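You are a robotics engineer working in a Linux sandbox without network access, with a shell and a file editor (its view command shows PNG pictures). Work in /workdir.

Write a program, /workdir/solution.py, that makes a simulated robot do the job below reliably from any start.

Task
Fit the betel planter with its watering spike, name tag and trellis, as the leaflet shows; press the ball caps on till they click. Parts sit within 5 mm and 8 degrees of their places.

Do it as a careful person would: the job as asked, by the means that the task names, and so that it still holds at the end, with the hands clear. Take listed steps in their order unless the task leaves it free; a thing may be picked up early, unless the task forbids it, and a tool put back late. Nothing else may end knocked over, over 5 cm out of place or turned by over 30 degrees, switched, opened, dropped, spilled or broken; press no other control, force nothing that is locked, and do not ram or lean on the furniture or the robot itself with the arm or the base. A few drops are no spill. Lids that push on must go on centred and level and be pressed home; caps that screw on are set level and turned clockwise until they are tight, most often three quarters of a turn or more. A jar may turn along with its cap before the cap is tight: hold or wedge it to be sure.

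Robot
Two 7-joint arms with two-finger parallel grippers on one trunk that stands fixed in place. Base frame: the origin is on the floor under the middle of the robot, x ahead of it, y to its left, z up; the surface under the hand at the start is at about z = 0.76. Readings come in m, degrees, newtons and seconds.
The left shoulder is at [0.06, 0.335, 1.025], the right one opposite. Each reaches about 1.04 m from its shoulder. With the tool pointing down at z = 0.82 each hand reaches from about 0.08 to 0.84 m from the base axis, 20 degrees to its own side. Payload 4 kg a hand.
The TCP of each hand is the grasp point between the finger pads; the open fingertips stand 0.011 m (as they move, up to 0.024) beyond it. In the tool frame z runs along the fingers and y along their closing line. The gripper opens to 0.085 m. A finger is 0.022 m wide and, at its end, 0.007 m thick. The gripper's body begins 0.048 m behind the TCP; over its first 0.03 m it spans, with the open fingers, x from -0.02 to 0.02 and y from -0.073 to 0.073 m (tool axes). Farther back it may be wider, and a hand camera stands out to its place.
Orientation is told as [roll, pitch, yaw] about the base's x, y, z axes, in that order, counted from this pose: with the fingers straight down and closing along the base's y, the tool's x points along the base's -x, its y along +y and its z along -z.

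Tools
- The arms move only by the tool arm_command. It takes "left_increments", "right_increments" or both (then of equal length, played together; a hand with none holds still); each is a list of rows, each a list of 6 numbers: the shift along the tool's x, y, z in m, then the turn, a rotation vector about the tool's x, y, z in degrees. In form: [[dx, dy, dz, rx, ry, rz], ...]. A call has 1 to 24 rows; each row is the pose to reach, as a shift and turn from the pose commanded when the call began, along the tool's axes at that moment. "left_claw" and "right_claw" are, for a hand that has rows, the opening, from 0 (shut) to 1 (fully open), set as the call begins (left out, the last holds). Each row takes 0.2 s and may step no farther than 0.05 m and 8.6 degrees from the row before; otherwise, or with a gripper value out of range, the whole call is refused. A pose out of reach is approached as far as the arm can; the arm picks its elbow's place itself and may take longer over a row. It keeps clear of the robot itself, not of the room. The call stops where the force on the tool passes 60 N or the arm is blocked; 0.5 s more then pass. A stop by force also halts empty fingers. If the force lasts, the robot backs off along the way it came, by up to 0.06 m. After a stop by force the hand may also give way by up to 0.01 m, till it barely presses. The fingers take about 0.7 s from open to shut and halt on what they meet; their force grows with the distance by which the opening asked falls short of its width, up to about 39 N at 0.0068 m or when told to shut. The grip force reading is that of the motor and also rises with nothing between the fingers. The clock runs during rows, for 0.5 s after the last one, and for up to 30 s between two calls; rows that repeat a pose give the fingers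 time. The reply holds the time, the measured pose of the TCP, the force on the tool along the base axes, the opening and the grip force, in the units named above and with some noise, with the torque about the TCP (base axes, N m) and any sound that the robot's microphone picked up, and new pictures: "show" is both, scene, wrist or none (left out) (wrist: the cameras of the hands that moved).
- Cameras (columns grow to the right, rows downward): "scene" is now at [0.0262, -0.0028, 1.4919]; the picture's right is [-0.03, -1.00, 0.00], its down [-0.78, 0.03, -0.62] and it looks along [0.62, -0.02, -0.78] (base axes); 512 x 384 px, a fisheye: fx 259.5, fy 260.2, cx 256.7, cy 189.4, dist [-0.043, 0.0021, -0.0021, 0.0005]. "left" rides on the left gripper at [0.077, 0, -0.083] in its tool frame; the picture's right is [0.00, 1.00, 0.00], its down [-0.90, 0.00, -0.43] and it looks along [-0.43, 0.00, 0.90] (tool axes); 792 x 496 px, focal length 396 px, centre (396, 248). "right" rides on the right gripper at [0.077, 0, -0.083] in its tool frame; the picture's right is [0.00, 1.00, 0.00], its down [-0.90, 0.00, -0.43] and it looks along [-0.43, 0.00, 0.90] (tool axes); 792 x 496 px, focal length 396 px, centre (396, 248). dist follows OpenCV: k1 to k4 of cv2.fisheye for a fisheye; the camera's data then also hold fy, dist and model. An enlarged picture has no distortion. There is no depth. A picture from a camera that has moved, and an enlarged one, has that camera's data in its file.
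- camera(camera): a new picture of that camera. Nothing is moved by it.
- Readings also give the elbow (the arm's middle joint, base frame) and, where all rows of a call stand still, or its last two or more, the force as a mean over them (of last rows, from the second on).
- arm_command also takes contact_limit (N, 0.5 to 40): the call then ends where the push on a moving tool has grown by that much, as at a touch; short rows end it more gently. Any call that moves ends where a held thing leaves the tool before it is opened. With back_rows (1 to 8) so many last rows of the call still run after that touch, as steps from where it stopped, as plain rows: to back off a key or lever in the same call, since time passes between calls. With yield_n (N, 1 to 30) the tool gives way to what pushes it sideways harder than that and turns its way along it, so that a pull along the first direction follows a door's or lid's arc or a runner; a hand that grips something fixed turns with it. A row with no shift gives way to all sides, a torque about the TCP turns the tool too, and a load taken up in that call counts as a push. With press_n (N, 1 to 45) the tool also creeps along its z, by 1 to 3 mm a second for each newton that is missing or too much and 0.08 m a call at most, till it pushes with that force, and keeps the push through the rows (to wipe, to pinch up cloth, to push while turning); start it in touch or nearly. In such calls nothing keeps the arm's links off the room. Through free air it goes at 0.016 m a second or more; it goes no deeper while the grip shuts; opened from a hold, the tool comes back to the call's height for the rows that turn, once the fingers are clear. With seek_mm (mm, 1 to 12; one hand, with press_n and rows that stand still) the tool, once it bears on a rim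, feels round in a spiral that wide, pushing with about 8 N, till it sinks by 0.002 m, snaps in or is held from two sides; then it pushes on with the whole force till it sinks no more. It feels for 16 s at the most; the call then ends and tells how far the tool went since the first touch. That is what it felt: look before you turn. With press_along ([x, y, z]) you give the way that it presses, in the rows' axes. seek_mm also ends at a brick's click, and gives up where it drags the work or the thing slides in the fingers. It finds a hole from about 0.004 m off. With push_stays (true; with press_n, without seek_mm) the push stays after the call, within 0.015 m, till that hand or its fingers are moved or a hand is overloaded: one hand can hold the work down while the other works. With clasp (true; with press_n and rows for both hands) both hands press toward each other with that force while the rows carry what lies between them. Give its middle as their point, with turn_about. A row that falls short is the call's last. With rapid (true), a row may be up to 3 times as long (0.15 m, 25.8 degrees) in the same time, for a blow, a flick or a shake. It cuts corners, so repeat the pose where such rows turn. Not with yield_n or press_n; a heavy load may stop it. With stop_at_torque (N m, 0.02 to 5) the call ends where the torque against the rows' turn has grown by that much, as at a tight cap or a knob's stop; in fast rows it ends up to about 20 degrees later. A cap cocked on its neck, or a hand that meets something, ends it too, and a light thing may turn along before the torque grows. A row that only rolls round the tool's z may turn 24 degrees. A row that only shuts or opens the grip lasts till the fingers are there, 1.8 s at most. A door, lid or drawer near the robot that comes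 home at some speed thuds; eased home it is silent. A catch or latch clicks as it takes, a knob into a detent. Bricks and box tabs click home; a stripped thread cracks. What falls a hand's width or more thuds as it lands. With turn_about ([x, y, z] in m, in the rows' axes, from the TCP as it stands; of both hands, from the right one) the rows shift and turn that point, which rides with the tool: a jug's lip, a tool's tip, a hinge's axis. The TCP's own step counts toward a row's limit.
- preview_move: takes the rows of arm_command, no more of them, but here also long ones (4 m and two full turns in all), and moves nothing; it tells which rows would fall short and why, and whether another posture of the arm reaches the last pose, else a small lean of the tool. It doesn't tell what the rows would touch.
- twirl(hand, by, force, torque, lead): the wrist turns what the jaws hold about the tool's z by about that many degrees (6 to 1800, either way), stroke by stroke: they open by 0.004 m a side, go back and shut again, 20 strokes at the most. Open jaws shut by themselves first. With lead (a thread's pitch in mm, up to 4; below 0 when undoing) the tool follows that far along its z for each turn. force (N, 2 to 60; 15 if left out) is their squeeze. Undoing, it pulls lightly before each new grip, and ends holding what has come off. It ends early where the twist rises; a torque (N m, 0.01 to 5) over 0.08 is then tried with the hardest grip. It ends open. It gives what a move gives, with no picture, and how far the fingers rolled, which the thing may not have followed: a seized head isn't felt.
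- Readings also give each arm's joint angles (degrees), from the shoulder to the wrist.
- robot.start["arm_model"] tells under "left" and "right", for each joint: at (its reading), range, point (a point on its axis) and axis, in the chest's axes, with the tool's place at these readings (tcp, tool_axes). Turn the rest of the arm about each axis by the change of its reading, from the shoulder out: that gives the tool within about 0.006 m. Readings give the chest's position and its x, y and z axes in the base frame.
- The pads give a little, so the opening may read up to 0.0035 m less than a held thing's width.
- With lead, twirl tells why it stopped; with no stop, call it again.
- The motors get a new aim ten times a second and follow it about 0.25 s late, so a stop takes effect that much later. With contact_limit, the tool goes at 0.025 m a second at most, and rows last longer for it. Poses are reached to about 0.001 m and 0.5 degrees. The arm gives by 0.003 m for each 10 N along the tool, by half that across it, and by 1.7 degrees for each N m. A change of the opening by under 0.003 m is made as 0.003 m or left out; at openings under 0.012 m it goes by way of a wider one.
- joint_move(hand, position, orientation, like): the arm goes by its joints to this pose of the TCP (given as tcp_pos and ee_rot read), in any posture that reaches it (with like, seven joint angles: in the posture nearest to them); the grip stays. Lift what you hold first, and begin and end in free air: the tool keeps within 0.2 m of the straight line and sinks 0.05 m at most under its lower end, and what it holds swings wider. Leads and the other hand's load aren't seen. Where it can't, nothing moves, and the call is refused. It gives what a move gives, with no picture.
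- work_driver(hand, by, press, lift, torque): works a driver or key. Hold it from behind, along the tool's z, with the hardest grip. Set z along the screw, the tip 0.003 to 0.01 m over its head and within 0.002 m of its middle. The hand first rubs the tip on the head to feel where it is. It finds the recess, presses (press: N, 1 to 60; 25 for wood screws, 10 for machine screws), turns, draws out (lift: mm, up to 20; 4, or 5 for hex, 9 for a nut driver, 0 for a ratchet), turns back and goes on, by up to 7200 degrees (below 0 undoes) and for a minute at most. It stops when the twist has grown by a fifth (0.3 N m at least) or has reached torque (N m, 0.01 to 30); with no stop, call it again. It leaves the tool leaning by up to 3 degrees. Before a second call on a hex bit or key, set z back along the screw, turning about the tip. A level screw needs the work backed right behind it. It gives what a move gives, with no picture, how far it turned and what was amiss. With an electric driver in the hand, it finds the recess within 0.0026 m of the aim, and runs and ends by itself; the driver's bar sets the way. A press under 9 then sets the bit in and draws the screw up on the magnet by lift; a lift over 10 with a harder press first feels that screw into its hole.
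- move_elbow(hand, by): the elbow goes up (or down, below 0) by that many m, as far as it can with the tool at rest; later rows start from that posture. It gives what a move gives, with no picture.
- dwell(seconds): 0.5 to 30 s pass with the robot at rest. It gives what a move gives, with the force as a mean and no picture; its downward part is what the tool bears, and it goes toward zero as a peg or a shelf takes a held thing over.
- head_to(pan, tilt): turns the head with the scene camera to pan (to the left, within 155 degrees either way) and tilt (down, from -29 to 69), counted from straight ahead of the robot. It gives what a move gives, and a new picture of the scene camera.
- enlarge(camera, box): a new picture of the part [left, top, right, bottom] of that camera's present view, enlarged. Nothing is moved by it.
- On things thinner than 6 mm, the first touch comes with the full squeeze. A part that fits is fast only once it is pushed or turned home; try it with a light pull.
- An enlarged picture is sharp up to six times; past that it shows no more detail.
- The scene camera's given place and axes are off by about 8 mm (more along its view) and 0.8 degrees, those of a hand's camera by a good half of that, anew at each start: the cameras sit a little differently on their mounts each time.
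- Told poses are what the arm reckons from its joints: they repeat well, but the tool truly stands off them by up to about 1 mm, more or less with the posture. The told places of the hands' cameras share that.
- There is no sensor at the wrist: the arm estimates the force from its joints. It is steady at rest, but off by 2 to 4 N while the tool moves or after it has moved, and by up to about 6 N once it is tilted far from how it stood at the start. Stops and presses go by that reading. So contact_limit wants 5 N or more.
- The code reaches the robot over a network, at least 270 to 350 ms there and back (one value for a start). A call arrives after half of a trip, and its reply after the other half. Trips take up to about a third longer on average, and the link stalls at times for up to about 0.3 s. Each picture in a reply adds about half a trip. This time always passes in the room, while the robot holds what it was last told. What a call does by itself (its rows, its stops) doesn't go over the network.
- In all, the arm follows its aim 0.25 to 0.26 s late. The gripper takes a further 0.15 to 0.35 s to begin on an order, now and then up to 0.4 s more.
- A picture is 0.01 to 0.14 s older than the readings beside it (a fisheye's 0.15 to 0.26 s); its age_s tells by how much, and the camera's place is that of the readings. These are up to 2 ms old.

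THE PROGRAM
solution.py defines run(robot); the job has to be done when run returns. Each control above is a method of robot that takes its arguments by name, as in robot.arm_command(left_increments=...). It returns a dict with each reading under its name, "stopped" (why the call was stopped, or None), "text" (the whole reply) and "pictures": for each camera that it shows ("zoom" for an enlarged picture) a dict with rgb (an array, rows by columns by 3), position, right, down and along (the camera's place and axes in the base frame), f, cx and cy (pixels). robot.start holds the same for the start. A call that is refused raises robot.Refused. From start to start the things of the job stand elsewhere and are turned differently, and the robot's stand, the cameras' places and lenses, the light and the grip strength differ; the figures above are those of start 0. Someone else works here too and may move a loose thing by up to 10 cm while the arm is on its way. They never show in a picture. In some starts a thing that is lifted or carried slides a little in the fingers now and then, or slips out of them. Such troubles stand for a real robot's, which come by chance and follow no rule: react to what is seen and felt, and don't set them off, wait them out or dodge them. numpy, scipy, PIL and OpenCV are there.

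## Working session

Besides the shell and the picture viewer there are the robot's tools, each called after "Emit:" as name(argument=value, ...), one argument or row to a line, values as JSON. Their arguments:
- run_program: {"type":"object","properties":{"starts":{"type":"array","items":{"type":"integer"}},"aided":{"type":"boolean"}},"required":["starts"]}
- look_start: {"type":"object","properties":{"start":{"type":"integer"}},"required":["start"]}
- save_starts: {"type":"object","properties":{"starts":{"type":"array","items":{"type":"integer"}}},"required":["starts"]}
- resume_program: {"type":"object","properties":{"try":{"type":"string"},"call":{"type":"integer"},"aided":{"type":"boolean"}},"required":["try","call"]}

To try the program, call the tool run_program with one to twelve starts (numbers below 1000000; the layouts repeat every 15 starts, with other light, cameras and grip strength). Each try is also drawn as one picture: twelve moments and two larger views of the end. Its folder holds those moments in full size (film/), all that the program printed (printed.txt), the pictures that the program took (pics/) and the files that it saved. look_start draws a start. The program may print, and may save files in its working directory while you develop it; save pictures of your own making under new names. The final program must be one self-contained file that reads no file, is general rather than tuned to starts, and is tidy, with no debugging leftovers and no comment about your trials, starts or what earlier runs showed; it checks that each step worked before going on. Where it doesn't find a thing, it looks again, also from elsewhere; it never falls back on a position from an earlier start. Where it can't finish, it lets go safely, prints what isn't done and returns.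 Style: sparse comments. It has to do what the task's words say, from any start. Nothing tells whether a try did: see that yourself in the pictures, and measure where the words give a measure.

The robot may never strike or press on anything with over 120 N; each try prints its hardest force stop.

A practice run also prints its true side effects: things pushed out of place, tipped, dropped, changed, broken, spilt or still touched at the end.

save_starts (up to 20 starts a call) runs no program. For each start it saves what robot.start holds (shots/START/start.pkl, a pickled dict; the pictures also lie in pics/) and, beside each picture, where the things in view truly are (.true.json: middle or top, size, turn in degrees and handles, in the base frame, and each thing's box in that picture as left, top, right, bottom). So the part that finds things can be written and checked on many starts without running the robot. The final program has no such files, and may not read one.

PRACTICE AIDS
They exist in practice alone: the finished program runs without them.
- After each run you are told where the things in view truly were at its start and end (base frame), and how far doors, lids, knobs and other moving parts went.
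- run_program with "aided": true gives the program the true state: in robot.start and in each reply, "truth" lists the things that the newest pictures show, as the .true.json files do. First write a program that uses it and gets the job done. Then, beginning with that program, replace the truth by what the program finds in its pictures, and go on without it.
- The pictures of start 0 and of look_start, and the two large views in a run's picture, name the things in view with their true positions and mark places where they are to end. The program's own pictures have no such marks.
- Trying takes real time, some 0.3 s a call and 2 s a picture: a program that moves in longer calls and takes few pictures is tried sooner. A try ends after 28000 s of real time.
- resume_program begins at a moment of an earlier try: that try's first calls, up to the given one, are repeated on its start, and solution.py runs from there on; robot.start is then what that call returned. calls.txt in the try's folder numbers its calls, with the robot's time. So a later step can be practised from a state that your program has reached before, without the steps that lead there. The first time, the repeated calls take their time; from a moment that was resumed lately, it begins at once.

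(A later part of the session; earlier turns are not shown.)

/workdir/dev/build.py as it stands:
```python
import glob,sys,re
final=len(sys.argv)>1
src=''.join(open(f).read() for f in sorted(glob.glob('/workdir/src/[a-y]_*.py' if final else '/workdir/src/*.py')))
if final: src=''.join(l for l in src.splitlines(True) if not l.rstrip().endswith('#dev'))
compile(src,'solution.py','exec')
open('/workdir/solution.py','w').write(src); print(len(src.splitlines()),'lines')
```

```bash
cd /workdir && sed -n 330,620p src/e_job.py
```

```text
    def sights(self, marks, hover, q):
        """For each (thing, point), a pose left and one right of hover from which the camera sees it well."""
        arm, side, chosen = self.arm, hover[:3, 1], []
        shifts = np.array([s * side + ahead * cross(side, UP) + up * UP for s in (-0.06, -0.035, 0.035, 0.06)
                           for ahead in np.arange(-0.16, 0.13, 0.04) for up in (0, 0.04, 0.08)])
        way = np.stack([shifted(np.tile(hover, (len(shifts), 1, 1)), shifts * s) for s in (1, 0.8, 0.6, 0.4, 0.2)], 1)
        room = self.world.room(way, arm.balls)
        postures, spare = arm.chain.solve(way[:, 0], np.tile(q, (len(way), 1)), 12, 0.2)
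        usable = np.flatnonzero((room.min(1) > 2 * MM) & (room[:, 0] > 6 * MM) & (spare > 3))
        for thing, point in marks:
            worth = np.zeros(len(shifts))
            for i in usable:
                view = arm.view_from(way[i, 0])
                view.fingers[:, 3] += 3 * MM
                P = view.outline(thing, self.world.solids, [GREEN, WOOD] if arm.hold else None)[0]
                worth[i] = (norm(P - point) < 0.022).sum() / (1 + (norm(shifts[i]) / (0.14 if arm.hold else 0.07)) ** 2)
            for half in np.split(np.arange(len(shifts)), 2):
                if worth[half].max() > 3:
                    chosen.append(half[worth[half].argmax()])
        log('sights', *[(shifts[i] / MM).round() for i in chosen])  #dev
        return [(way[i, 0], postures[i]) for i in dict.fromkeys(chosen)] or [(hover, q)]

    def look_round(self, marks, hover, q):
        """Goes toward hover and takes pictures of the marks from beside it."""
        arm, views = self.arm, []
        for pose, posture in self.sights(marks, hover, arm.posture(hover, q)):
            if views:
                arm.move(hover, pose)
            else:
                arm.travel(pose, posture)
            views.append(arm.look())
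        return views

    def look_held(self):
        """Renews where the held part's foot points; it may have sunk and tipped between the pads."""
        hold, view, solids = self.arm.hold, self.arm.look(), self.world.solids
        view.held, taken, side = [], view.hand @ hold.anchor, view.hand[:3, 1]
        ahead = unit(cross(side, UP))
        pads = frame(apply(view.hand, 12 * MM * UP), np.stack([ahead, side, cross(ahead, side)], 1))

        def fitted(slide, slack):
            part = Thing(hold.kind, pads @ slide @ inv(pads) @ taken)
            support = fit(part, [view], solids, slack, 3 * MM, pivot=pads)
            log('in hand', support, (part.pose - taken)[:3, 3] @ pads[:3, :3] / MM, rotvec(part.pose[:3, :3] @ taken[:3, :3].T) @ pads[:3, :3] / DEG)  #dev
            return support * len(np.unique(view.project(view.outline(part, solids)[0]) // 4, axis=0)), part.pose

        proof, pose = fitted(np.eye(4), (0.2, 1.5, 0.2, 0.7, 0.2, 0.7))
        # A cap lies in the fingers' shadow: its outline cannot tell a slide.
        if hold.kind != 'cap':
            better, slid = max((fitted(offset(z=-4) @ spin(tipped, EY), (0.3, 1.5, 2, 0.7, 1.5, 0.7))
                                for tipped in (0, -3, 3)), key=lambda found: found[0])
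            if better > 1.13 * proof:
                log('SLID', better / max(proof, 1), (slid - taken)[:3, 3] @ pads[:3, :3] / MM, rotvec(slid[:3, :3] @ taken[:3, :3].T) @ pads[:3, :3] / DEG)  #dev
                pose = slid
        shot(view, [Thing(hold.kind, pose)], solids, 'held', anchor=hold.anchor)  #dev
        hold.grip = inv(view.hand) @ shifted(pose, UP * (taken - pose)[2, 3])

    def check(self, seat, views):
        """Looks for the part at its seat; True if it sits there. One that is hung up there counts as loose."""
        world, found, place = self.world, [], Thing(seat.kind, seat.pose).centre
        proof = 0.4 if seat.part in world.mounted else 0.7 if seat.kind == 'tag' else 0.5
        world.mounted = [part for part in world.mounted if part is not seat.part]
        world.loose = [part for part in world.loose if part.kind != seat.kind or norm(part.centre - place) > 0.05]
        for high in np.arange(0, seat.depth + 5 * MM, 9 * MM):
            part = Thing(seat.kind, shifted(seat.pose, UP * high))
            fit(part, views, world.solids, (2, 2, 3, 2, 2, 2))
            found.append((fit(part, views, world.solids, (1, 1, 1, 1, 1, 1), reach=2 * MM) - high * 2, part))
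        support, part = max(found, key=lambda f: f[0])
        high, aside = seat.misfit(part.pose)
        log('SEATED', seat.kind, support, high / MM, aside / MM)  #dev
        for view in views: shot(view, [part], world.solids, 'seated')  #dev
        if support > proof and -8 * MM < high < 5 * MM and aside < 4.5 * MM:
            seat.part.pose = seat.pose
            world.mounted.append(seat.part)
            return True
        if support > 0.3 and len(views) > 1 and refine(part, views, world.solids) > 0.5:
            world.loose.append(part)
        seat.clicked = False
        return False

    def clear_up(self, seat):
        """Looks again where something was not as expected, and everywhere if a part is still missing."""
        world, doubt, hold = self.world, self.doubt, self.arm.hold
        with world.keeping_out(Thing(seat.kind, seat.pose)) as seated:
            if doubt is not None and norm((doubt - seated.centre)[:2]) < 0.15 and not hold:
                self.check(seat, self.look_at(seated.centre, 0.3, 30))
            if doubt is not None and seat.part not in world.mounted:
                world.take_stock(self.look_at(np.r_[doubt[:2], world.table + 0.03], 0.38), hold and hold.kind)
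            self.doubt = None
            for arm in sorted(self.arms, key=lambda arm: arm is not self.arm):
                if not hold and seat.part not in world.mounted and world.count(seat.kind) < PARTS[seat.kind]:
                    world.take_stock(self.tour(arm))

    # ------------------------------------------------------------ taking

    def placings(self, arm, target, grip, width, part=None, leeway=0.0):
        """Cost and posture for putting a part into each pose of the target, for each height of letting go."""
        seated, ups = target.poses @ inv(grip), target.depth + np.array([0.005, 0.02])
        way = np.vstack([np.concatenate([ways(shifted(seated, UP * shy), (0, 0.02, 0.05), ((target.depth - shy) / 2,)),
                                         ways(seated, (), ups)], 1) for shy in target.shy])
        near, room = arm.chain.within_reach(way).all(1), np.zeros(len(way))
        room[near] = self.world.room(way[near], hand_balls(width, width + OPEN_TO_LEAVE), part).min(1) + leeway
        cost, q = arm.postures(way, room)
        return cost + np.repeat(target.shy, len(seated)) / 0.02, q

    def plan(self, part, target, limit):
        """The easiest way to take the part so that it can be put into the target; None if all cost over the limit."""
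        world, best, poses = self.world, None, part.pose @ turns(part.kind)
        options = [(cost + 8 * max(-part.centre[1] * arm.chain.side, 0), arm, hand, width)
                   for cost, hand, width in grasps(part.kind, isinstance(target, Layby)) for arm in self.arms]
        for cost, arm, hand, width in sorted(options, key=lambda option: option[0]):
            if cost + 0.8 > limit:
                break
            way = ways(poses @ hand, (0, 0.015, 0.035, 0.06, 0.1), (0.025, LIFT))
            room = np.where(arm.chain.within_reach(way).all(1), world.room(way[:, 0], hand_balls(width), part), -1)
            free = room > BRUSH
            if free.any():
                room[free] = np.minimum(room[free], world.room(way[free], hand_balls(width + OPEN_TO_TAKE)).min(1))
            if room.max() <= BRUSH or cost + 9 * (room.max() < 0.8 * MM) > limit:
                continue
            placing, q_there = self.placings(arm, target, inv(hand), width, part)
            if np.isinf(placing).all():
                continue
            taking, q = arm.postures(way, room)
            taking += world.cloth.risk(way[:, 0], hand_balls(width + OPEN_TO_TAKE))
            for miss in self.misses:
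                apart = np.abs(way[:, 0] - miss)
                taking += (apart[:, :3, 3].max(1) < 0.02) * (1.5 + 2.5 * (apart[:, :3, :3].max((1, 2)) < 0.3))
            total = cost + (taking + 0.2 * np.abs(q - arm.q).max(1))[:, None] + placing
            total += 0.4 * np.abs(q[:, None] - q_there).max(2)
            if total.min() < limit:
                limit, (start, goal) = total.min(), divmod(total.argmin(), len(placing))
                best = Plan(arm, part, poses[start], hand, width, q[start], goal)
        if best: self.cost = limit  #dev
        return best

    def confirm(self, plan, views):
        """Renews the pose of the part that is about to be taken; it has to lie much as planned."""
        part, planned = plan.part, Thing(plan.part.kind, plan.pose)
        others = [thing for thing in self.world.solids if thing is not part]
        part.close_ups = part.close_ups[-3:] + views
        refine(part, part.close_ups, others)
        support = fit(Thing(part.kind, part.pose), views[-1:], others, (0.2,) * 6, reach=2 * MM)
        log('before taking', support, (part.centre - planned.centre) / MM, np.arccos(part.pose[2, 2].clip(-1, 1)) / DEG)  #dev
        for view in views: shot(view, [part], others, 'take')  #dev
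        if support < 0.4:
            self.world.loose.remove(part)
            self.doubt = planned.centre
            raise Failed(f'the {part.kind} is not where it was')
        part.sure |= support > 0.6
        if norm(part.centre - planned.centre) > 8 * MM or norm(part.pose[2, :3] - plan.pose[2, :3]) > 8 * DEG:
            raise Failed(f'the {part.kind} lies otherwise than was thought')

    def take(self, plan):
        arm, part, part.pose, hand, width, q, _ = plan
        log('PLAN', part.kind, self.cost, arm.name, 'tilt', np.arctan2(hand[0, 2] + hand[1, 2], -hand[2, 2]) / DEG, 'at', (hand[:3, 3] / MM).round(), 'tool', (part.pose @ hand)[:3, 2])  #dev
        self.use(arm)
        arm.jaws(width + OPEN_TO_TAKE)
        above = part.pose @ hand @ offset(z=-100)
        self.confirm(plan, self.look_round([(part, (part.pose @ hand @ offset(z=12))[:3, 3])], above, q))
        arm.move(above, part.pose @ hand @ offset(z=-55))
        self.confirm(plan, [arm.look()])
        self.world.loose.remove(part)
        self.doubt = part.centre
        # For a flat tag the fingertips go right down to the ground.
        goal = shifted(part.pose @ hand, -1.5 * MM * UP * (np.ptp(part.surface[:, 2]) < 6 * MM))
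        arm.line(goal, step=5 * MM, contact_limit=8)
        if norm((arm.pose - goal)[:3, 3]) < 3 * MM:
            arm.jaws(0)
        log('gap', arm.gap / MM, width / MM)  #dev
        # Too wide a gap means that something else was caught along with the part.
        if not width - min(3 * MM, width / 2) < arm.gap < width + MM:
            self.misses.append(goal)
            arm.jaws(width + OPEN_TO_TAKE)
            arm.line(goal @ offset(z=-80))
            raise Failed(f'the {part.kind} was not caught')
        # The jaws centre the part along their closing line.
        grip = shifted(inv(hand), (inv(arm.pose) @ part.pose - inv(hand))[:3, 3] * (1, 0, 1))
        arm.hold, self.doubt = Hold(part.kind, grip, width), None
        arm.move(shifted(goal, UP * LIFT), step=0.012)

    def detour(self, part, targets, limit):
        """A plan that takes the part to a layby from which it can go on to a target, and that layby.

        Without a limit, any layby will do in the end.
        """
        first = None
        for layby in self.world.laybys(part):
            for _ in range(min(len(layby.poses), 6)):
                if not (plan := self.plan(part, layby, limit)):
                    break
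                pose, layby.poses = layby.poses[plan.goal], np.delete(layby.poses, plan.goal, 0)
                if not targets or any(self.plan(Thing(part.kind, pose), target, limit) for target in targets):
                    return plan, Layby(pose)
                first = first or (plan, Layby(pose))
        return first if np.isinf(limit) else None

    def move_aside(self, part, targets, limit):
        """Lays the part down where it is free and easy to take; False if there is no way to."""
        detour = self.detour(part, targets, limit)
        if detour:
            self.take(detour[0])
            self.lay_down(detour[1])
        return bool(detour)

    def shoves(self, part, won, rear, push):
        """Ways for the shut fingers: down behind the part, up to it, on by push and away; their room and their cost."""
        world, balls, heading = self.world, hand_balls(0), np.arctan2(push[1], push[0]) / DEG
        hands = np.array([frame(rear) @ spin(heading) @ offset(y=beside) @ spin(lean, spin(toward)[:3, 0])
                          @ hand_pose((0, 0, 0), turned, 0) @ offset(z=-finger_reach(0) / MM)
                          for beside, lean, toward, turned in itertools.product(
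                              (0, -7, 7), (10, 22, 35), range(0, 360, 45), range(0, 360, 90))])
        low = (apply(hands, balls[:, :3])[..., 2] - balls[:, 3]).min(1)
        hands = shifted(hands, np.outer(world.table + 1.5 * MM - low, UP))
        starts = np.vstack([shifted(hands, -back * unit(push)) for back in (0.012, 0.017, 0.025)])
        clear = world.room(starts, balls) > MM
        starts, hands = starts[clear], np.tile(hands, (3, 1, 1))[clear]
        way = np.concatenate([ways(starts, (0.08, 0.05, 0.02, 0), ()), np.stack([hands, shifted(hands, push / 2)], 1),
                              ways(shifted(hands, push), (0, 0.06), ())], 1)
        B = apply(way, balls[:, :3])
        to_part = clearance(B[:, :5], balls[:, 3], [part], 0).min(2)
        room = clearance(B, balls[:, 3], [thing for thing in world.things if thing is not part], 0).min((1, 2))
        risk = world.cloth.risk(way, balls).max(1)
        room[(to_part[:, :4].min(1) < 2 * MM) | (to_part[:, 4] > -1.5 * MM) | (risk > 6)] = -1
        return way, room, risk + (to_part[:, 4].clip(-0.01) - won) / (3 * MM) + 5 * hands[:, 2, 2]

    def shoving(self, part):
        """The best arm to push a part on the table into the open, its way and its posture; or None."""
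        if part.surface[:, 2].min() > self.world.table + 4 * MM:
            return None
        options = [self.shoves(part, *push) for push in self.world.freeing_pushes(part)]
        if not options:
            return None
        way, room, penalty = map(np.concatenate, zip(*options))
        likely = np.argsort(penalty - room.clip(max=8 * MM) / (2 * MM))[:300]
        return self.best_arm(way[likely], room[likely], penalty[likely]) if len(likely) else None

    def shove(self, part):
        """Frees a part that lies too close to something for a finger to get between; False if there is no way to."""
        if not (best := self.shoving(part)):
            return False
        arm, (above, _, _, behind, touch, _, end, _), q = best
        log('SHOVE', part.kind, part.centre, behind[:3, 3], end[:3, 3], end[:3, 2])  #dev
        self.use(arm)
        arm.jaws(0)
        arm.travel(above, q)
        self.world.loose.remove(part)
        self.doubt = part.centre + (end - touch)[:3, 3] / 2
        if not arm.line(behind, step=5 * MM, contact_limit=8):
            arm.line(touch, end, step=4 * MM, contact_limit=8)
        arm.line(arm.aim @ offset(z=-60), step=0.012)
        return True

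    def slide_dish(self, part):
        """Slides a dish a little, and only once, off a part that has got under its rim; False if that is not done."""
        world = self.world
        dish = next((d for d in world.unmoved_dishes if -0.015 < norm(part.centre - d.centre) - d.shape.radius < 0.02), None)
        pushes = list(world.dish_pushes(dish, part)) if dish else []
        if not pushes:
            return False
        # The slanted fingers meet the rim with their side edges, 7 mm ahead of their tips' middle.
        asides, places = map(np.array, zip(*pushes))
        path = [(-10, 80), (-10, 30), (-10, 10), (0, 10), (DISH_SLIDE / MM, 10), (DISH_SLIDE / MM - 30, 70)]
        way = np.stack([places @ offset(x - 7, 0, z) @ hand_pose((0, 0, 0), 0, 25) @ offset(z=-finger_reach(0) / MM)
                        for x, z in path], 1)
        if not (best := self.best_arm(way, world.room(way, hand_balls(0), dish).min(1), asides / 10)):
            return False
        arm, (above, _, behind, touch, end, _), q = best
        log('SLIDE DISH', dish.centre, touch[:3, 3], end[:3, 3])  #dev
        self.use(arm)
        arm.jaws(0)
        arm.travel(above, q)
        world.unmoved_dishes.remove(dish)
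        world.cloth.strange[norm(world.cloth.points - part.centre) < 0.1] = -0.05
        self.doubt, along = part.centre, unit((end - touch)[:3, 3])
        if not arm.line(behind, step=5 * MM, contact_limit=8):
            arm.line(end, step=3 * MM, contact_limit=12)
            dish.pose = shifted(dish.pose, along * max((arm.pose - touch)[:3, 3] @ along, 0))
            arm.line(shifted(arm.aim, -5 * MM * along))
        arm.line(arm.aim @ offset(z=-70), step=0.012)
        return True

    def fetch(self, seat):
        """Takes a part for the seat; one that lies awkwardly is only put down better."""
        world, targets = self.world, [seat]
        parts = [part for part in world.loose if part.kind == seat.kind]
        if not parts:
            raise Lost(f'no loose {seat.kind} is to be seen')
        parts.sort(key=lambda part: norm(part.centre - seat.pose[:3, 3]) - part.sure)
        # A fallen tag offers only its edges; back in its holder it can be taken by its faces.
```

```bash
cd /workdir && sed -n 620,890p src/e_job.py; cat /tmp/p.py; cat dev/z_tag1027.py dev/z_tag1047.py
```

```text
        # A fallen tag offers only its edges; back in its holder it can be taken by its faces.
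        if seat.kind == 'tag' and parts[0].pose[2, 2] < 0.7 and 'rack' in world.fixed:
            targets.insert(0, Seat('tag', 30, (world.fixed['rack'], (*TAG_HOLDER, 38))))
        for limit in (EASY, EASY + 6, np.inf):
            if np.isinf(limit) and any(self.slide_dish(part) or self.shove(part) for part in parts):
                return
            for target, part in itertools.product(targets, parts):
                if plan := self.plan(part, target, limit):
                    self.take(plan)
                    if target is not seat:
                        self.insert(target)
                        self.release()
                    return
            if any(self.move_aside(part, targets, limit) for part in parts):
                return
        self.doubt = parts[0].centre
        raise Lost(f'the {seat.kind} cannot be reached')

    # ------------------------------------------------------------ placing

    def holding(self):
        arm = self.arm
        if arm.hold and arm.gap < arm.hold.width - min(4 * MM, arm.hold.width / 2):
            log('DROPPED', arm.gap / MM)  #dev
            arm.hold, self.doubt = None, arm.pose[:3, 3]
        return arm.hold is not None

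    def release(self):
        arm = self.arm
        width, arm.hold, self.doubt = arm.hold.width, None, arm.hold.part(arm.pose).centre
        arm.jaws(width + OPEN_TO_LEAVE)
        arm.move(arm.aim @ offset(z=-50), step=0.015)

    def easiest_placing(self, target):
        """Which of the target's poses the held part is best put into, from what height, in what posture; or None."""
        arm = self.arm
        for leeway in (0, 3 * MM):
            cost, q = self.placings(arm, target, arm.hold.anchor, arm.hold.width, leeway=leeway)
            cost += 0.5 * np.abs(q - arm.q).max(1)
            if np.isfinite(cost.min()):
                shy, pose = divmod(cost.argmin(), len(target.poses))
                return Placing(pose, target.shy[shy], q[cost.argmin()])
        return None

    def lay_down(self, *laybys):
        arm = self.arm
        for layby in itertools.chain(laybys, self.world.laybys(arm.hold.part(arm.pose))):
            # A tag that is held by its faces is set down on its foot, leaning so that it tips over into the layby.
            if arm.hold.width < 6 * MM:
                layby = Layby([pose @ spin(-60 * pose[2, 1], EX) for pose in layby.poses])
            if len(layby.poses) and (placing := self.easiest_placing(layby)):
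                goal = layby.poses[placing.pose] @ inv(arm.hold.grip)
                above = shifted(goal, 0.03 * UP)
                log('LAY DOWN', goal[:3, 3], layby.poses[placing.pose][:3, 2])  #dev
                with contextlib.suppress(NoWay):
                    arm.travel(above, arm.posture(above, placing.q))
                    arm.line(goal, step=4 * MM, contact_limit=8)
                    return self.release()
        raise NoWay(f'the {arm.hold.kind} cannot be laid down')

    def measure(self, seat, views):
        """Renews the poses of the things that bear the seat."""
        world = self.world
        for thing, _ in seat.mouths:
            seen, others = Thing(thing.kind, thing.pose), [t for t in world.solids if t is not thing]
            if thing.kind == 'planter':
                fit(seen, views, others, (5, 5, 2, 0.2, 0.2, 3), reach=7 * MM)
                support = fit(seen, views, others, (1.5, 1.5, 1.5, 0.1, 0.1, 1), reach=2 * MM, only=[GREEN])
            else:
                fit(seen, views, others, (4, 4, 1, 1, 1, 1), reach=7 * MM)
                support = fit(seen, views, others, (1, 1, 0.5, 0.5, 0.5, 1), reach=2 * MM)
            log('measure', thing.kind, support, (seen.centre - thing.centre) / MM, rotvec(seen.pose[:3, :3] @ thing.pose[:3, :3].T) / DEG)  #dev
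            for view in views: shot(view, [seen], others, 'target')  #dev
            if support < 0.3:
                self.doubt = world.fixed['planter'].centre
                raise Failed(f'the {thing.kind} is not where it was')
            if thing.kind == 'planter':
                world.put_planter(seen.pose)
            else:
                thing.pose = seen.pose

    def insert(self, seat):
        """Aims the held part at its seat and lowers it, a little aside each time that it meets a rim."""
        arm, placing = self.arm, self.easiest_placing(seat)
        if not placing:
            raise NoWay(f'the {seat.kind} cannot be brought to its place')

        def above(height, nudge=np.eye(4)):
            if not self.holding():
                raise Failed(f'the {seat.kind} slipped out')
            return shifted(seat.poses[placing.pose] @ nudge @ inv(arm.hold.grip), UP * height)

        log('place', above(0)[:3, 2], 'shy', placing.shy / MM)  #dev
        marks, clear = [(thing, entry) for (thing, _), entry in zip(seat.mouths, seat.entries)], seat.depth + 0.012
        self.measure(seat, self.look_round(marks, above(clear + 0.006), placing.q))
        arm.move(above(clear + 0.006), above(clear))
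        # A hard touch would turn the tag between the pads.
        if seat.kind == 'tag':
            step, touch = 1.5 * MM, 6
        else:
            step, touch = 4 * MM, 8
            self.look_held()

        def lower(*goals):
            arm.line(*goals, step=step, contact_limit=touch)
            log('INSERT', seat.kind, x, y, 'high', (arm.pose @ arm.hold.grip - seat.poses[placing.pose])[2, 3] / MM, apply(inv(seat.poses[placing.pose]), (arm.pose @ arm.hold.grip)[:3, 3])[:2] / MM, arm.reply[arm.name + '_force'])  #dev
            return (arm.pose @ arm.hold.grip - seat.poses[placing.pose])[2, 3]

        arm.sounds, rims, enough = '', [seat.depth], max(0.65 * seat.depth, placing.shy + 2 * MM)
        for x, y in nudges(seat.kind):
            arm.move(above(clear, offset(x, y)))
            high = lower(above(placing.shy, offset(x, y)))
            rims.append(high)
            # A tag that jams with its foot in the slot is turned upright there.
            for foot in sorted((x, x - 4, x + 4), key=abs):
                if seat.kind == 'tag' and enough <= high < np.median(rims[:-1]) - 3 * MM:
                    upright = offset(0, y, 70) @ spin(-foot / 70 / DEG, EY) @ offset(z=-70)
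                    high = lower(above(high + 2 * MM, upright), above(placing.shy, upright))
            if high < enough or 'snap' in arm.sounds:
                return
            clear = max(max(high, rims[-1], np.median(rims)) + 5 * MM, seat.depth + 9 * MM)
            arm.move(shifted(arm.aim, UP * (clear - high)), step=0.01)
        arm.move(above(seat.depth + 0.02))
        raise Failed(f'the {seat.kind} does not go in')

    def place(self, seat):
        arm = self.arm
        self.insert(seat)
        self.release()
        seat.clicked, views = 'snap' in arm.sounds, [arm.look()]
        # Seen edge on, a fallen tag looks much like one that stands.
        if seat.kind == 'tag':
            with self.world.keeping_out(Thing('tag', seat.pose)) as tag:
                views += self.look_round([(tag, apply(tag.pose, 60 * MM * UP))], arm.aim, arm.q)
        if not self.check(seat, views):
            raise Failed(f'the {seat.kind} does not sit in its place')
        self.doubt = None

    def pressing(self, seat):
        """The best arm to press the cap, the hand's poses from the touch up, and the posture."""
        tilts, headings = np.array(list(itertools.product((0, 15, 30, 45, 60, 75), range(-180, 180, 20)))).T
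        # A tilted hand sets the lower edge of its fingertips on the cap's axis, so that the cap stays level.
        hands = np.array([hand_pose(seat.pose[:3, 3] + 32.5 * MM * UP, heading, tilt)
                          @ offset(min(tilt, 10), 0, -finger_reach(0) / MM) for tilt, heading in zip(tilts, headings)])
        way = ways(hands, (), (0, 0.02, 0.04))
        best = self.best_arm(way, self.world.room(way, hand_balls(0), seat.part).min(1), tilts / 15)
        if not best:
            raise NoWay('the cap cannot be reached from above')
        return best

    def press(self, seat):
        """Presses the cap from above with shut fingers, harder each time, till it snaps on."""
        arm, (touch, *_, hover), q = self.pressing(seat)
        self.use(arm)
        arm.jaws(0)
        cap = Thing('cap', shifted(seat.pose, 1.5 * MM * UP))
        views = self.look_round([(seat.part, seat.part.centre)], hover, q)
        self.doubt, arm.sounds = seat.pose[:3, 3], ''
        support = fit(cap, views, [t for t in self.world.solids if t is not seat.part], (3, 3, 0.5, 0.2, 0.2, 1), 6 * MM)
        log('press aim', support, (cap.pose - seat.pose)[:3, 3] / MM)  #dev
        for view in views: shot(view, [cap], [t for t in self.world.solids if t is not seat.part], 'press')  #dev
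        if support < 0.3:
            raise Failed('the cap is not on its pin')
        arm.move(hover)
        for ahead in (0, 2 * MM, -2 * MM):
            aim = shifted(touch, (cap.centre - seat.part.centre) * [1, 1, 0] + ahead * cross(touch[:3, 1], UP))
            arm.move(shifted(aim, 8 * MM * UP), shifted(aim, 3 * MM * UP), step=0.01)
            for force in (10, 16, 22, 28, 33, 39, 45):
                stopped = arm.press_down(force)
                log('press', force, (arm.pose - aim)[:3, 3] / MM, rotvec(arm.pose[:3, :3] @ aim[:3, :3].T) / DEG, arm.reply[arm.name + '_force'], stopped)  #dev
                if stopped or 'snap' in arm.sounds or norm((arm.pose - aim)[:3, 3]) > 7 * MM:
                    break
            arm.move(shifted(arm.aim, 10 * MM * UP), step=2 * MM)
            if 'snap' in arm.sounds:
                seat.clicked, self.doubt = True, None
                break
        arm.move(hover)
        if not seat.clicked:
            raise Failed('the cap did not click')

    # ------------------------------------------------------------ the whole

    def done(self, seat):
        return seat.part in self.world.mounted and (seat.clicked or seat.kind != 'cap')

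    def mount(self, seat):
        world, trouble = self.world, None
        for _ in range(12):
            try:
                if self.holding() and trouble and self.doubt is None:
                    with contextlib.suppress(NoWay):
                        self.lay_down()
                if self.doubt is not None or world.count(seat.kind) < PARTS[seat.kind]:
                    self.clear_up(seat)
                if not self.holding() and seat.part not in world.mounted:
                    trouble = self.fetch(seat)
                if self.holding():
                    self.place(seat)
                if seat.part in world.mounted and not self.done(seat):
                    self.press(seat)
            except Failed as failure:
                log('FAILED', failure)  #dev
                if isinstance(failure, Lost) and isinstance(trouble, Lost):
                    raise
                trouble = failure
            if self.done(seat):
                return
        raise trouble or Failed(f'the {seat.kind} cannot be taken the right way')

    def secure_caps(self):
        world = self.world
        for _ in range(5):
            for cap in [part for part in world.loose if part.kind == 'cap' and world.on_brink(part)][:1]:
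                log('SECURE', cap.centre)  #dev
                with contextlib.suppress(Failed):
                    if not self.move_aside(cap, (), EASY):
                        return
                if self.holding():
                    self.lay_down()
                if self.doubt is not None:
                    world.take_stock(self.look_at(np.r_[self.doubt[:2], world.table + 0.03], 0.38))
                    self.doubt = None

    def assemble(self):
        world = self.world
        self.survey()
        planter = world.fixed['planter']
        far_first = sorted(PEGS, key=lambda x: -x * planter.pose[0, 0])
        lower = [Seat('long cane', 25, (planter, (x, 0, 115))) for x in far_first]
        joints = [(seat.part, (0, 0, 143)) for seat in lower]
        upper = [Seat('short cane', 25, joint) for joint in joints]
        tips = [(seat.part, (0, 0, 89)) for seat in upper]
        self.seats = [Seat('spike', 35, (planter, (*SOCKET, 80))), Seat('tag', 40.5, (planter, (*SLOT, 80.5))),
                      *lower, Seat('rung', 33, *joints), *upper, Seat('rung', 19, *tips),
                      *(Seat('cap', 11, tip) for tip in tips)]
        for seat in self.seats:
            if seat is lower[0]:
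                self.secure_caps()
            self.mount(seat)
        views = self.look_at(planter.pose[:3, 3] + 0.16 * UP, 0.42, 30)
        for seat in self.seats:
            for view in views: shot(view, [seat.part], world.solids, 'final')  #dev
            if world.gone(seat.part, views):
                self.doubt = seat.part.centre
                self.mount(seat)

    def finish(self):
        """Puts down what is still held and takes the hand away."""
        with contextlib.suppress(Failed):
            if self.holding():
                self.lay_down()
        with contextlib.suppress(Failed):
            if self.holding():
                self.arm.line(shifted(self.arm.aim, -0.4 * UP), step=5 * MM, contact_limit=6)
                self.release()
        with contextlib.suppress(Failed):
            self.park()


def run(robot):
    robot = Logged(robot)  #dev
    job = Job(robot)
    try:
        job.assemble()
        print('DONE', robot.time)  #dev
    except Failed as failure:
        left = [seat.kind for seat in job.seats if not job.done(seat)]
        print(f'Not finished: {failure}. Not fitted: {", ".join(left) or "all parts"}.')
    job.finish()
exec(open('/workdir/dev/replay.py').read())
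run='/workdir/runs/050_start1047'
job=surveyed(run); w=job.world; planter=w.fixed['planter']
w.loose=[p for p in w.loose if p.kind not in('tag','spike')]
s=Seat('spike',35,(planter,(*SOCKET,80))); w.mounted.append(s.part)
w.take_stock([view_at(job,run+f'/pics/{n}_right.png',0.05) for n in(240,243,245)])
tag=[p for p in w.loose if p.kind=='tag'][0]; print(tag.centre*1000,tag.pose[:3,2],tag.surface[:,2].min()*1000,w.table*1000)
pushes=list(w.freeing_pushes(tag)); print(len(pushes))
for won,rear,push in pushes:
    way,room,pen=job.shoves(tag,won,rear,push)
    print(round(won*1000,1),(rear*1000).round(),(push*1000).round(),len(room),(room>0).sum(),(room.max()*1000).round(1) if len(room) else None)
print(job.shoving(tag) is not None)
print('bare',w.cloth.at(w.cloth.bare,tag.surface).min(),'strange',w.cloth.at(w.cloth.strange,tag.surface).max())
im=map_image(job); cv2.imwrite('/tmp/s.png',cv2.resize(im[::-1,::-1],None,fx=1.5,fy=1.5))
best=job.shoving(tag)
if best: print(best[0].name,(best[1][:,:3,3]*1000).round(),best[1][0,:3,2])


# practice only: go on from try 041 on start 1027 with the tipped tag in the right hand
import glob as _glob, json as _json
from PIL import Image as _Image
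_FEW = False
_mount, _tour, _survey, _nudges, _asked = Job.mount, Job.tour, Job.survey, nudges, []


def _old_view(arm, path):
    j = _json.load(open(path[:-3] + 'json'))
    j['rgb'] = np.array(_Image.open(path).convert('RGB'))
    for k in ('position', 'right', 'down', 'along'):
        j[k] = np.array(j[k])
    return View(arm.camera, told_pose(j) @ inv(arm.camera.on_hand), FULLY_OPEN, j)


def _old_survey(self):
    P = sorted(p for p in _glob.glob('/workdir/runs/041_start1027/pics/*.png') if 'scene' not in p and '/000' not in p)[:10]
    self.tour = lambda arm: [_old_view(arm, p) for p in P if arm.name in p]
    _survey(self)
    del self.tour


def nudges(kind):
    _asked.append(kind)
    return _nudges(kind)[:2] if _FEW and len(_asked) == 1 else _nudges(kind)


def _mount_rest(self, seat):
    w, arm = self.world, self.right
    w.loose = [p for p in w.loose if p.kind != seat.kind]
    if seat.kind == 'spike':
        seat.part.pose = seat.pose
        return w.mounted.append(seat.part)
    hand = frame((0.617, -0.3358, 0.8556), Rotation.from_euler('xyz', [0.1, 10, -93.2], degrees=True).as_matrix() @ FINGERS_DOWN)
    grip = inv(hand) @ frame((0.618, -0.316, 0.807 - 0.039)) @ spin(-93.2)
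    grip[1, 3] = 0
    arm.hold = Hold('tag', grip, 4 * MM)
    arm.move(shifted(arm.aim, 0.025 * UP))
    _mount(self, seat)
    self.look_at(seat.part.centre, 0.3, 30)
    raise Failed('practice ends')


Job.mount, Job.survey = _mount_rest, _old_survey
_run = run


def run(robot):
    for name in ('left', 'right'):
        robot.start['pictures'][name] = robot.camera(camera=name)['pictures'][name]
    _run(robot)


# practice only: go on from try 050 on start 1047 with the tag in the right hand
import glob as _glob, json as _json
from PIL import Image as _Image
_FEW = False
_mount, _tour, _survey, _nudges, _asked = Job.mount, Job.tour, Job.survey, nudges, []


def _old_view(arm, path):
    j = _json.load(open(path[:-3] + 'json'))
    j['rgb'] = np.array(_Image.open(path).convert('RGB'))
    for k in ('position', 'right', 'down', 'along'):
        j[k] = np.array(j[k])
    return View(arm.camera, told_pose(j) @ inv(arm.camera.on_hand), FULLY_OPEN, j)


def _old_survey(self):
    P = sorted(p for p in _glob.glob('/workdir/runs/050_start1047/pics/*.png') if 'scene' not in p and '/000' not in p)[:10]
    self.tour = lambda arm: [_old_view(arm, p) for p in P if arm.name in p]
    _survey(self)
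    del self.tour


def nudges(kind):
    _asked.append(kind)
    return _nudges(kind)[:2] if _FEW and len(_asked) == 1 else _nudges(kind)


def _tell(arm):
    r = arm.robot.camera(camera=arm.name)
    for t in r.get('truth', []):
        if 'tag' in t['name'] and arm.hold:
            part = arm.hold.part(arm.pose)
            log('TRUTH', t['centre'], t['yaw'], t['tilt'], 'off', (t['centre'] - part.centre) @ part.pose[:3, :3] / MM, 'thought tilt', np.arccos(part.pose[2, 2].clip(-1, 1)) / DEG)


_line = Arm.line


def _line_told(self, *goals, **options):
    stopped = _line(self, *goals, **options)
    if options.get('contact_limit') == 6:
        _tell(self)
    return stopped


Arm.line = _line_told


def _mount_rest(self, seat):
    w, arm = self.world, self.right
    w.loose = [p for p in w.loose if p.kind != seat.kind]
    if seat.kind == 'spike':
        seat.part.pose = seat.pose
        return w.mounted.append(seat.part)
    hand = _old_view(arm, '/workdir/runs/050_start1047/pics/091_right.png').hand @ offset(z=55)
    grip = inv(hand) @ frame((0.619, -0.277, 0.768)) @ spin(89)
    log('grip', inv(grip)[:3, 3] / MM)
    grip[1, 3] = 0
    arm.hold = Hold('tag', grip, 4 * MM)
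    _tell(arm)
    _mount(self, seat)
    self.look_at(seat.part.centre, 0.3, 30)
    raise Failed('practice ends')


Job.mount, Job.survey = _mount_rest, _old_survey
_run = run


def run(robot):
    for name in ('left', 'right'):
        robot.start['pictures'][name] = robot.camera(camera=name)['pictures'][name]
    _run(robot)
```

```bash
cd /workdir && cp dev/z_tag1047.py src/zz_t.py && python dev/build.py; rm src/zz_t.py; wc -l solution.py; ls runs | tail -8; cat dev/sum.sh; grep -n "^class Cloth" -A75 src/c_vision.py
```

```text
2001 lines
2001 solution.py
050_start1043
050_start1044
050_start1045
050_start1046
050_start1047
051_start1047
052_start1047
053_start1047
#!/bin/bash
# compact log: sum.sh RUN [regex]
grep -E "${2:-PLAN|INSERT|SEATED|FAILED|SLID|DROPPED|REFUSED|POSTURE|heard|PRESS|press|LAY|gone}" $1/log.txt | sed -E 's/ +/ /g; s/\[ /[/g; s/np.float64//g' | cut -c1-${3:-130}
285:class Cloth:
286-    """Where the table is bare, as its pattern agrees between views, and where strange things such as dishes stand."""
287-
288-    CELL, CORNER, HEIGHT, RIM = 2 * MM, np.array([0.3, -0.9]), 30 * MM, 8 * MM
289-
290-    def __init__(self, views, table, known):
291-        self.table, cells = table, np.moveaxis(np.indices((400, 900)), 0, -1)
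292-        self.points = np.dstack([self.CORNER + self.CELL * cells, np.full(cells.shape[:2], table)])
293-        tops = [np.tanh((top - cv2.GaussianBlur(top, (0, 0), 1.5)) / 0.03) * seen for top, seen in self.from_above(views, 0)]
294-        agreed = np.max([cv2.blur(a * b, (9, 9)) for a, b in itertools.combinations(tops, 2)], 0) > 0.35
295-        covered = clearance(self.points + 4 * MM * UP, 0, known, 0) < 0.015
296-        labels = cv2.connectedComponents((agreed | covered).astype('u1'))[1]
297-        ground = labels == 1 + np.bincount(labels.ravel())[1:].argmax()
298-        self.bare = self.depth(self.depth(ground) > -0.02) - 0.02
299-        behind_front_edge = np.maximum.accumulate(self.bare > 0)
300-        self.strange = self.depth(self.depth(behind_front_edge & (self.bare <= 0)) > 0.03) + 0.03
301-
302-    def from_above(self, views, height):
303-        """Each view's brightness at that height over the cells, and which of them it covers."""
304-        for view in views:
305-            pixels = view.project(self.points + height * UP).astype('f4')
306-            yield (np.log(cv2.remap(view.image, pixels, None, cv2.INTER_LINEAR).sum(2) + 30),
307-                   (np.abs(pixels - view.middle) < view.middle - 12).all(2))
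308-
309-    def dishes(self, views):
310-        """The circles round strange things along which edges run in all views."""
311-        edges, count = 0, 0.5
312-        for top, seen in self.from_above(views, Rim.HEIGHT):
313-            slope = np.square(np.gradient(top, axis=0) + 1j * np.gradient(top, axis=1))
314-            edges, count = edges + seen * slope / (np.abs(slope) + 1e-3), count + seen
315-        around, radii = np.add.outer(np.arange(-80, 81), np.arange(-80, 81) * 1j), np.arange(30, 80)
316-        rings = (np.maximum(1 - np.abs(np.abs(around) - r), 0) * np.exp(-2j * np.angle(around)) for r in radii)
317-        length = np.array([fftconvolve(edges / count, ring, 'same').real for ring in rings])
318-        length *= self.CELL * (self.strange > 0.02)
319-        while length.max() > 0.22:
320-            r, i, j = np.unravel_index(length.argmax(), length.shape)
321-            length[:, norm(self.points - self.points[i, j]) < radii[r] * self.CELL] = 0
322-            yield Thing('dish', frame(self.points[i, j]), Rim(radii[r] * self.CELL))
323-
324-    def depth(self, mask):
325-        """How far each cell lies inside the mask; below zero outside."""
326-        inside, outside = (cv2.distanceTransform(m.astype('u1'), cv2.DIST_L2, 5) for m in (mask, ~mask))
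327-        return (inside - outside) * self.CELL
328-
329-    def at(self, field, P):
330-        cell = ((P[..., :2] - self.CORNER) / self.CELL).round().astype(int).clip(0, np.array(field.shape) - 1)
331-        return field[cell[..., 0], cell[..., 1]]
332-
333-    def risk(self, hands, balls):
334-        """A cost for each pose of the hand that comes near a strange thing, whose rim may overhang."""
335-        P = apply(hands, balls[:, :3])
336-        room = np.maximum(-self.at(self.strange, P) - self.RIM, P[..., 2] - self.table - self.HEIGHT) - balls[:, 3]
337-        return np.clip(2 - room.min(-1) / (2 * MM), 0, 12)
338-
339-
340-def leaflet_pose(pairs, table, behind):
341-    """The plane through most of the raised marks beyond x = behind; None if there is none."""
342-    points = []
343-    for a, u, b, v in pairs:
344-        ray_a, ray_b, base = unit(a.rays(u)), unit(b.rays(v)), b.eye - a.eye
345-        n = cross(ray_a, ray_b)
346-        P = a.eye + ray_a * ((cross(base, ray_b) * n).sum(1) / (norm(n) ** 2 + 1e-9))[:, None]
347-        points.append(P[(np.abs(unit(n) @ base) < 2 * MM) & (norm(n) > 0.12) & (P[:, 2] > table + 0.02)
348-                        & (P[:, 2] < table + 0.3) & (P[:, 0] > behind) & (P[:, 0] < behind + 0.4)])
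349-    P = np.vstack(points)
350-    best = P[:0], None
351-    for yaw, tilt in itertools.product(range(-30, 31, 2), range(0, 46, 3)):
352-        R = resting_axes(0, tilt, yaw)
353-        close = np.abs((P @ R[:, 0])[:, None] - P[::3] @ R[:, 0]) < 5 * MM
354-        if close.size and close.sum(0).max() > len(best[0]):
355-            best = P[close[:, close.sum(0).argmax()]], R
356-    P, R = best
357-    if len(P) < 30:
358-        return None
359-    middle = R @ np.percentile(P @ R, [3, 97], axis=0).mean(0)
360-    return frame(middle + R[:, 2] * (table - middle[2]) / R[2, 2], R)
```

Emit:
resume_program(
  try="050_start1047",
  call=78,
  aided=true,
)

```text
start 1047: the program ran to its end; ended at 268 s after 36 calls; force stops 0; side effects: none; picture: runs/054_start1047/film.png
truly, at the start (base frame, m): betel planter middle [0.659, 0.08, 0.854], turned 18.0 degrees; long cane middle [0.628, 0.455, 0.839], turned -94.0 degrees; rung middle [0.485, -0.215, 0.782], turned -91.0 degrees; short cane middle [0.538, 0.461, 0.812], turned -94.0 degrees; long cane middle [0.622, 0.37, 0.839], turned -94.0 degrees; rung middle [0.545, -0.216, 0.782], turned -91.0 degrees; short cane middle [0.532, 0.376, 0.812], turned -94.0 degrees; watering spike middle [0.697, -0.295, 0.774], turned -69.0 degrees; name tag middle [0.619, -0.277, 0.807], turned -91.0 degrees; ball cap middle [0.577, 0.35, 0.78], turned -13.0 degrees; ball cap middle [0.658, 0.301, 0.78], turned -9.0 degrees; cane board middle [0.562, 0.374, 0.775], turned -94.0 degrees; rung board middle [0.555, -0.216, 0.782], turned -91.0 degrees
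truly, at the end (base frame, m): betel planter middle [0.659, 0.08, 0.854], turned 18.0 degrees; long cane middle [0.628, 0.455, 0.839], turned -94.0 degrees; rung middle [0.485, -0.215, 0.782], turned -91.0 degrees; short cane middle [0.538, 0.461, 0.812], turned -94.0 degrees; long cane middle [0.622, 0.37, 0.839], turned -94.0 degrees; rung middle [0.545, -0.216, 0.782], turned -91.0 degrees; short cane middle [0.532, 0.376, 0.812], turned -94.0 degrees; watering spike middle [0.634, 0.041, 0.839], turned 3.0 degrees; ball cap middle [0.577, 0.35, 0.78], turned -13.0 degrees; ball cap middle [0.658, 0.301, 0.78], turned -9.0 degrees
Not finished: practice ends. Not fitted: long cane, long cane, rung, short cane, short cane, rung, cap, cap.
```

```bash
cd /workdir && cp final050_backup.txt solution.py; cut -c1-220 runs/054_start1047/log.txt | tail -50; for r in 051 052 053; do echo == $r; grep -E "INSERT|TRUTH|SEATED" runs/${r}_start1047/log.txt | cut -c1-200 | head -20; done
```

```text
[  0     0s] calibration [ 0.51 -3.87 -1.4   2.68 -0.35 -2.86  3.46  1.74  3.55  1.34  1.3   1.92  2.58] 0.36 31
[  0     0s] find planter 0.72 [658.6  80.1 818.1] t0
[  0     0s] find rack 0.68 [ 555.4 -215.5  783. ] t0
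[  0     0s] find rung 0.87 [ 545.7 -215.2  782.4] t0 0.85 [ 485.7 -214.3  782.3] t0
[  0     0s] find long cane 0.84 [622.2 370.2 840.1] t0 0.79 [628.  454.7 839.2] t0
[  0     0s] find short cane 0.87 [532.5 376.  812.7] t0 0.85 [538.1 460.8 813. ] t0
[  0     0s] find tag 0.85 [ 619.5 -276.4  807.7] t0
[  0     0s] find spike 0.84 [ 696.9 -294.1  774.4] t73
[  0     0s] find cap 0.81 [577.1 350.3 779.6] t96 0.78 [657.7 300.4 780.4] t96
[  0     0s] leaflet [0.8  0.08 0.76] [ 0.86  0.06 -0.5 ]
[  0     0s] dishes [0.87 0.51 0.76] 0.136 [ 0.81 -0.48  0.76] 0.084
[  0     0s] grip [12.86 -0.58 89.09]
[  1     0s] TRUTH [0.674, 0.013, 0.897] -162.0 0 off [ 0.37  0.11 -0.36] thought tilt 0.39
[  1     0s] place [ 0.33  0.11 -0.94] shy 26.0
[  1     0s] sights [-49.  20.  80.] [-27. -46.   0.]
[  1     0s] travel right 25 2 2 [  8.   2.  -2. -19.   2.  17.  -3.] [ 32.  50. -17.  38.  21.  75. -24.]
[  6   214s] measure planter 0.85 [-0.29  0.79 -0.33] [ 0.07  0.31 -0.05]
[ 10   221s] TRUTH [0.702, 0.059, 0.865] -161.0 0 off [ 0.7  -0.27 -0.22] thought tilt 0.04
[ 10   221s] INSERT tag 0 0.0 high 26.24 [-0.16 -0.09] [2.1, -0.3, 3.3]
[ 13   225s] sights [-11.  33.  40.] [-27. -46.   0.]
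[ 13   225s] travel right 25 2 2 [  4.   2.   1. -11.  -0.   9.  -1.] [ 33.  54. -14.  33.  19.  75. -22.]
[ 18   230s] SEATED tag 0.85 2.61 2.05
[ 19   232s] travel right 25 1 3 [  22.    2.  -12.   47.   90.   19. -123.] [  47.   47.  -26.  107.  108.   77. -145.]
[ 23   242s] travel right 25 1 3 [-26. -19.   9. -13. -78. -56. 116.] [ 22.  27. -16.  94.  31.  20. -29.]
[ 27   251s] travel right 25 2 3 [-61.  42. -55.  18. -17. -27.  90.] [-40.  70. -72. 112.  14.  -7.  60.]
[ 31   260s] travel right 25 1 3 [-17. -68.  59. -17. -16.  85. -67.] [-58.   1. -12.  95.   1.  78. -10.]
== 051
[  1     0s] TRUTH [0.674, 0.013, 0.897] -162.0 0 off [ 0.46  0.13 -0.37] thought tilt 0.39
[ 10   220s] TRUTH [0.702, 0.059, 0.865] -161.0 0 off [ 0.78 -0.19 -0.55] thought tilt 0.14
[ 10   220s] INSERT tag [0. 0.] high 26.29 [ 0.35 -0.06] [2.5, 0.4, 0.4]
[ 18   230s] SEATED tag 0.86 1.55 1.08
== 052
== 053grep: runs/052_start1047/log.txt: No such file or directory
grep: runs/053_start1047/log.txt: No such file or directory
```

```bash
cd /workdir && cp dev/z_tag1027.py src/zz_t.py && python dev/build.py; rm src/zz_t.py; wc -l solution.py
```

```text
1979 lines
1979 solution.py
```

Emit:
resume_program(
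  try="041_start1027",
  call=82,
  aided=true,
)

```text
start 1027: the program ran to its end; ended at 348 s after 73 calls; force stops 0; side effects: none; picture: runs/055_start1027/film.png
truly, at the start (base frame, m): betel planter middle [0.6, 0.056, 0.854], turned -139.0 degrees; long cane middle [0.662, 0.479, 0.839], turned -96.0 degrees; rung middle [0.486, -0.249, 0.782], turned -93.0 degrees; short cane middle [0.573, 0.489, 0.812], turned -96.0 degrees; long cane middle [0.653, 0.395, 0.839], turned -96.0 degrees; rung middle [0.546, -0.252, 0.782], turned -93.0 degrees; short cane middle [0.563, 0.405, 0.812], turned -96.0 degrees; watering spike middle [0.661, -0.208, 0.802], turned -112.0 degrees; name tag middle [0.618, -0.316, 0.807], turned -93.0 degrees; ball cap middle [0.552, 0.359, 0.78], turned 39.0 degrees; ball cap middle [0.439, 0.441, 0.771], turned 66.0 degrees; cane board middle [0.593, 0.402, 0.775], turned -96.0 degrees; rung board middle [0.556, -0.252, 0.782], turned -93.0 degrees
truly, at the end (base frame, m): betel planter middle [0.6, 0.056, 0.854], turned -139.0 degrees; long cane middle [0.662, 0.479, 0.839], turned -96.0 degrees; rung middle [0.486, -0.249, 0.782], turned -93.0 degrees; short cane middle [0.573, 0.489, 0.812], turned -96.0 degrees; long cane middle [0.653, 0.395, 0.839], turned -96.0 degrees; rung middle [0.546, -0.252, 0.782], turned -93.0 degrees; short cane middle [0.563, 0.405, 0.812], turned -96.0 degrees; watering spike middle [0.607, 0.103, 0.839], turned -67.0 degrees; name tag middle [0.553, 0.059, 0.839], turned -139.0 degrees; ball cap middle [0.552, 0.359, 0.78], turned 39.0 degrees; ball cap middle [0.439, 0.441, 0.771], turned 66.0 degrees
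Not finished: practice ends. Not fitted: long cane, long cane, rung, short cane, short cane, rung, cap, cap.
```

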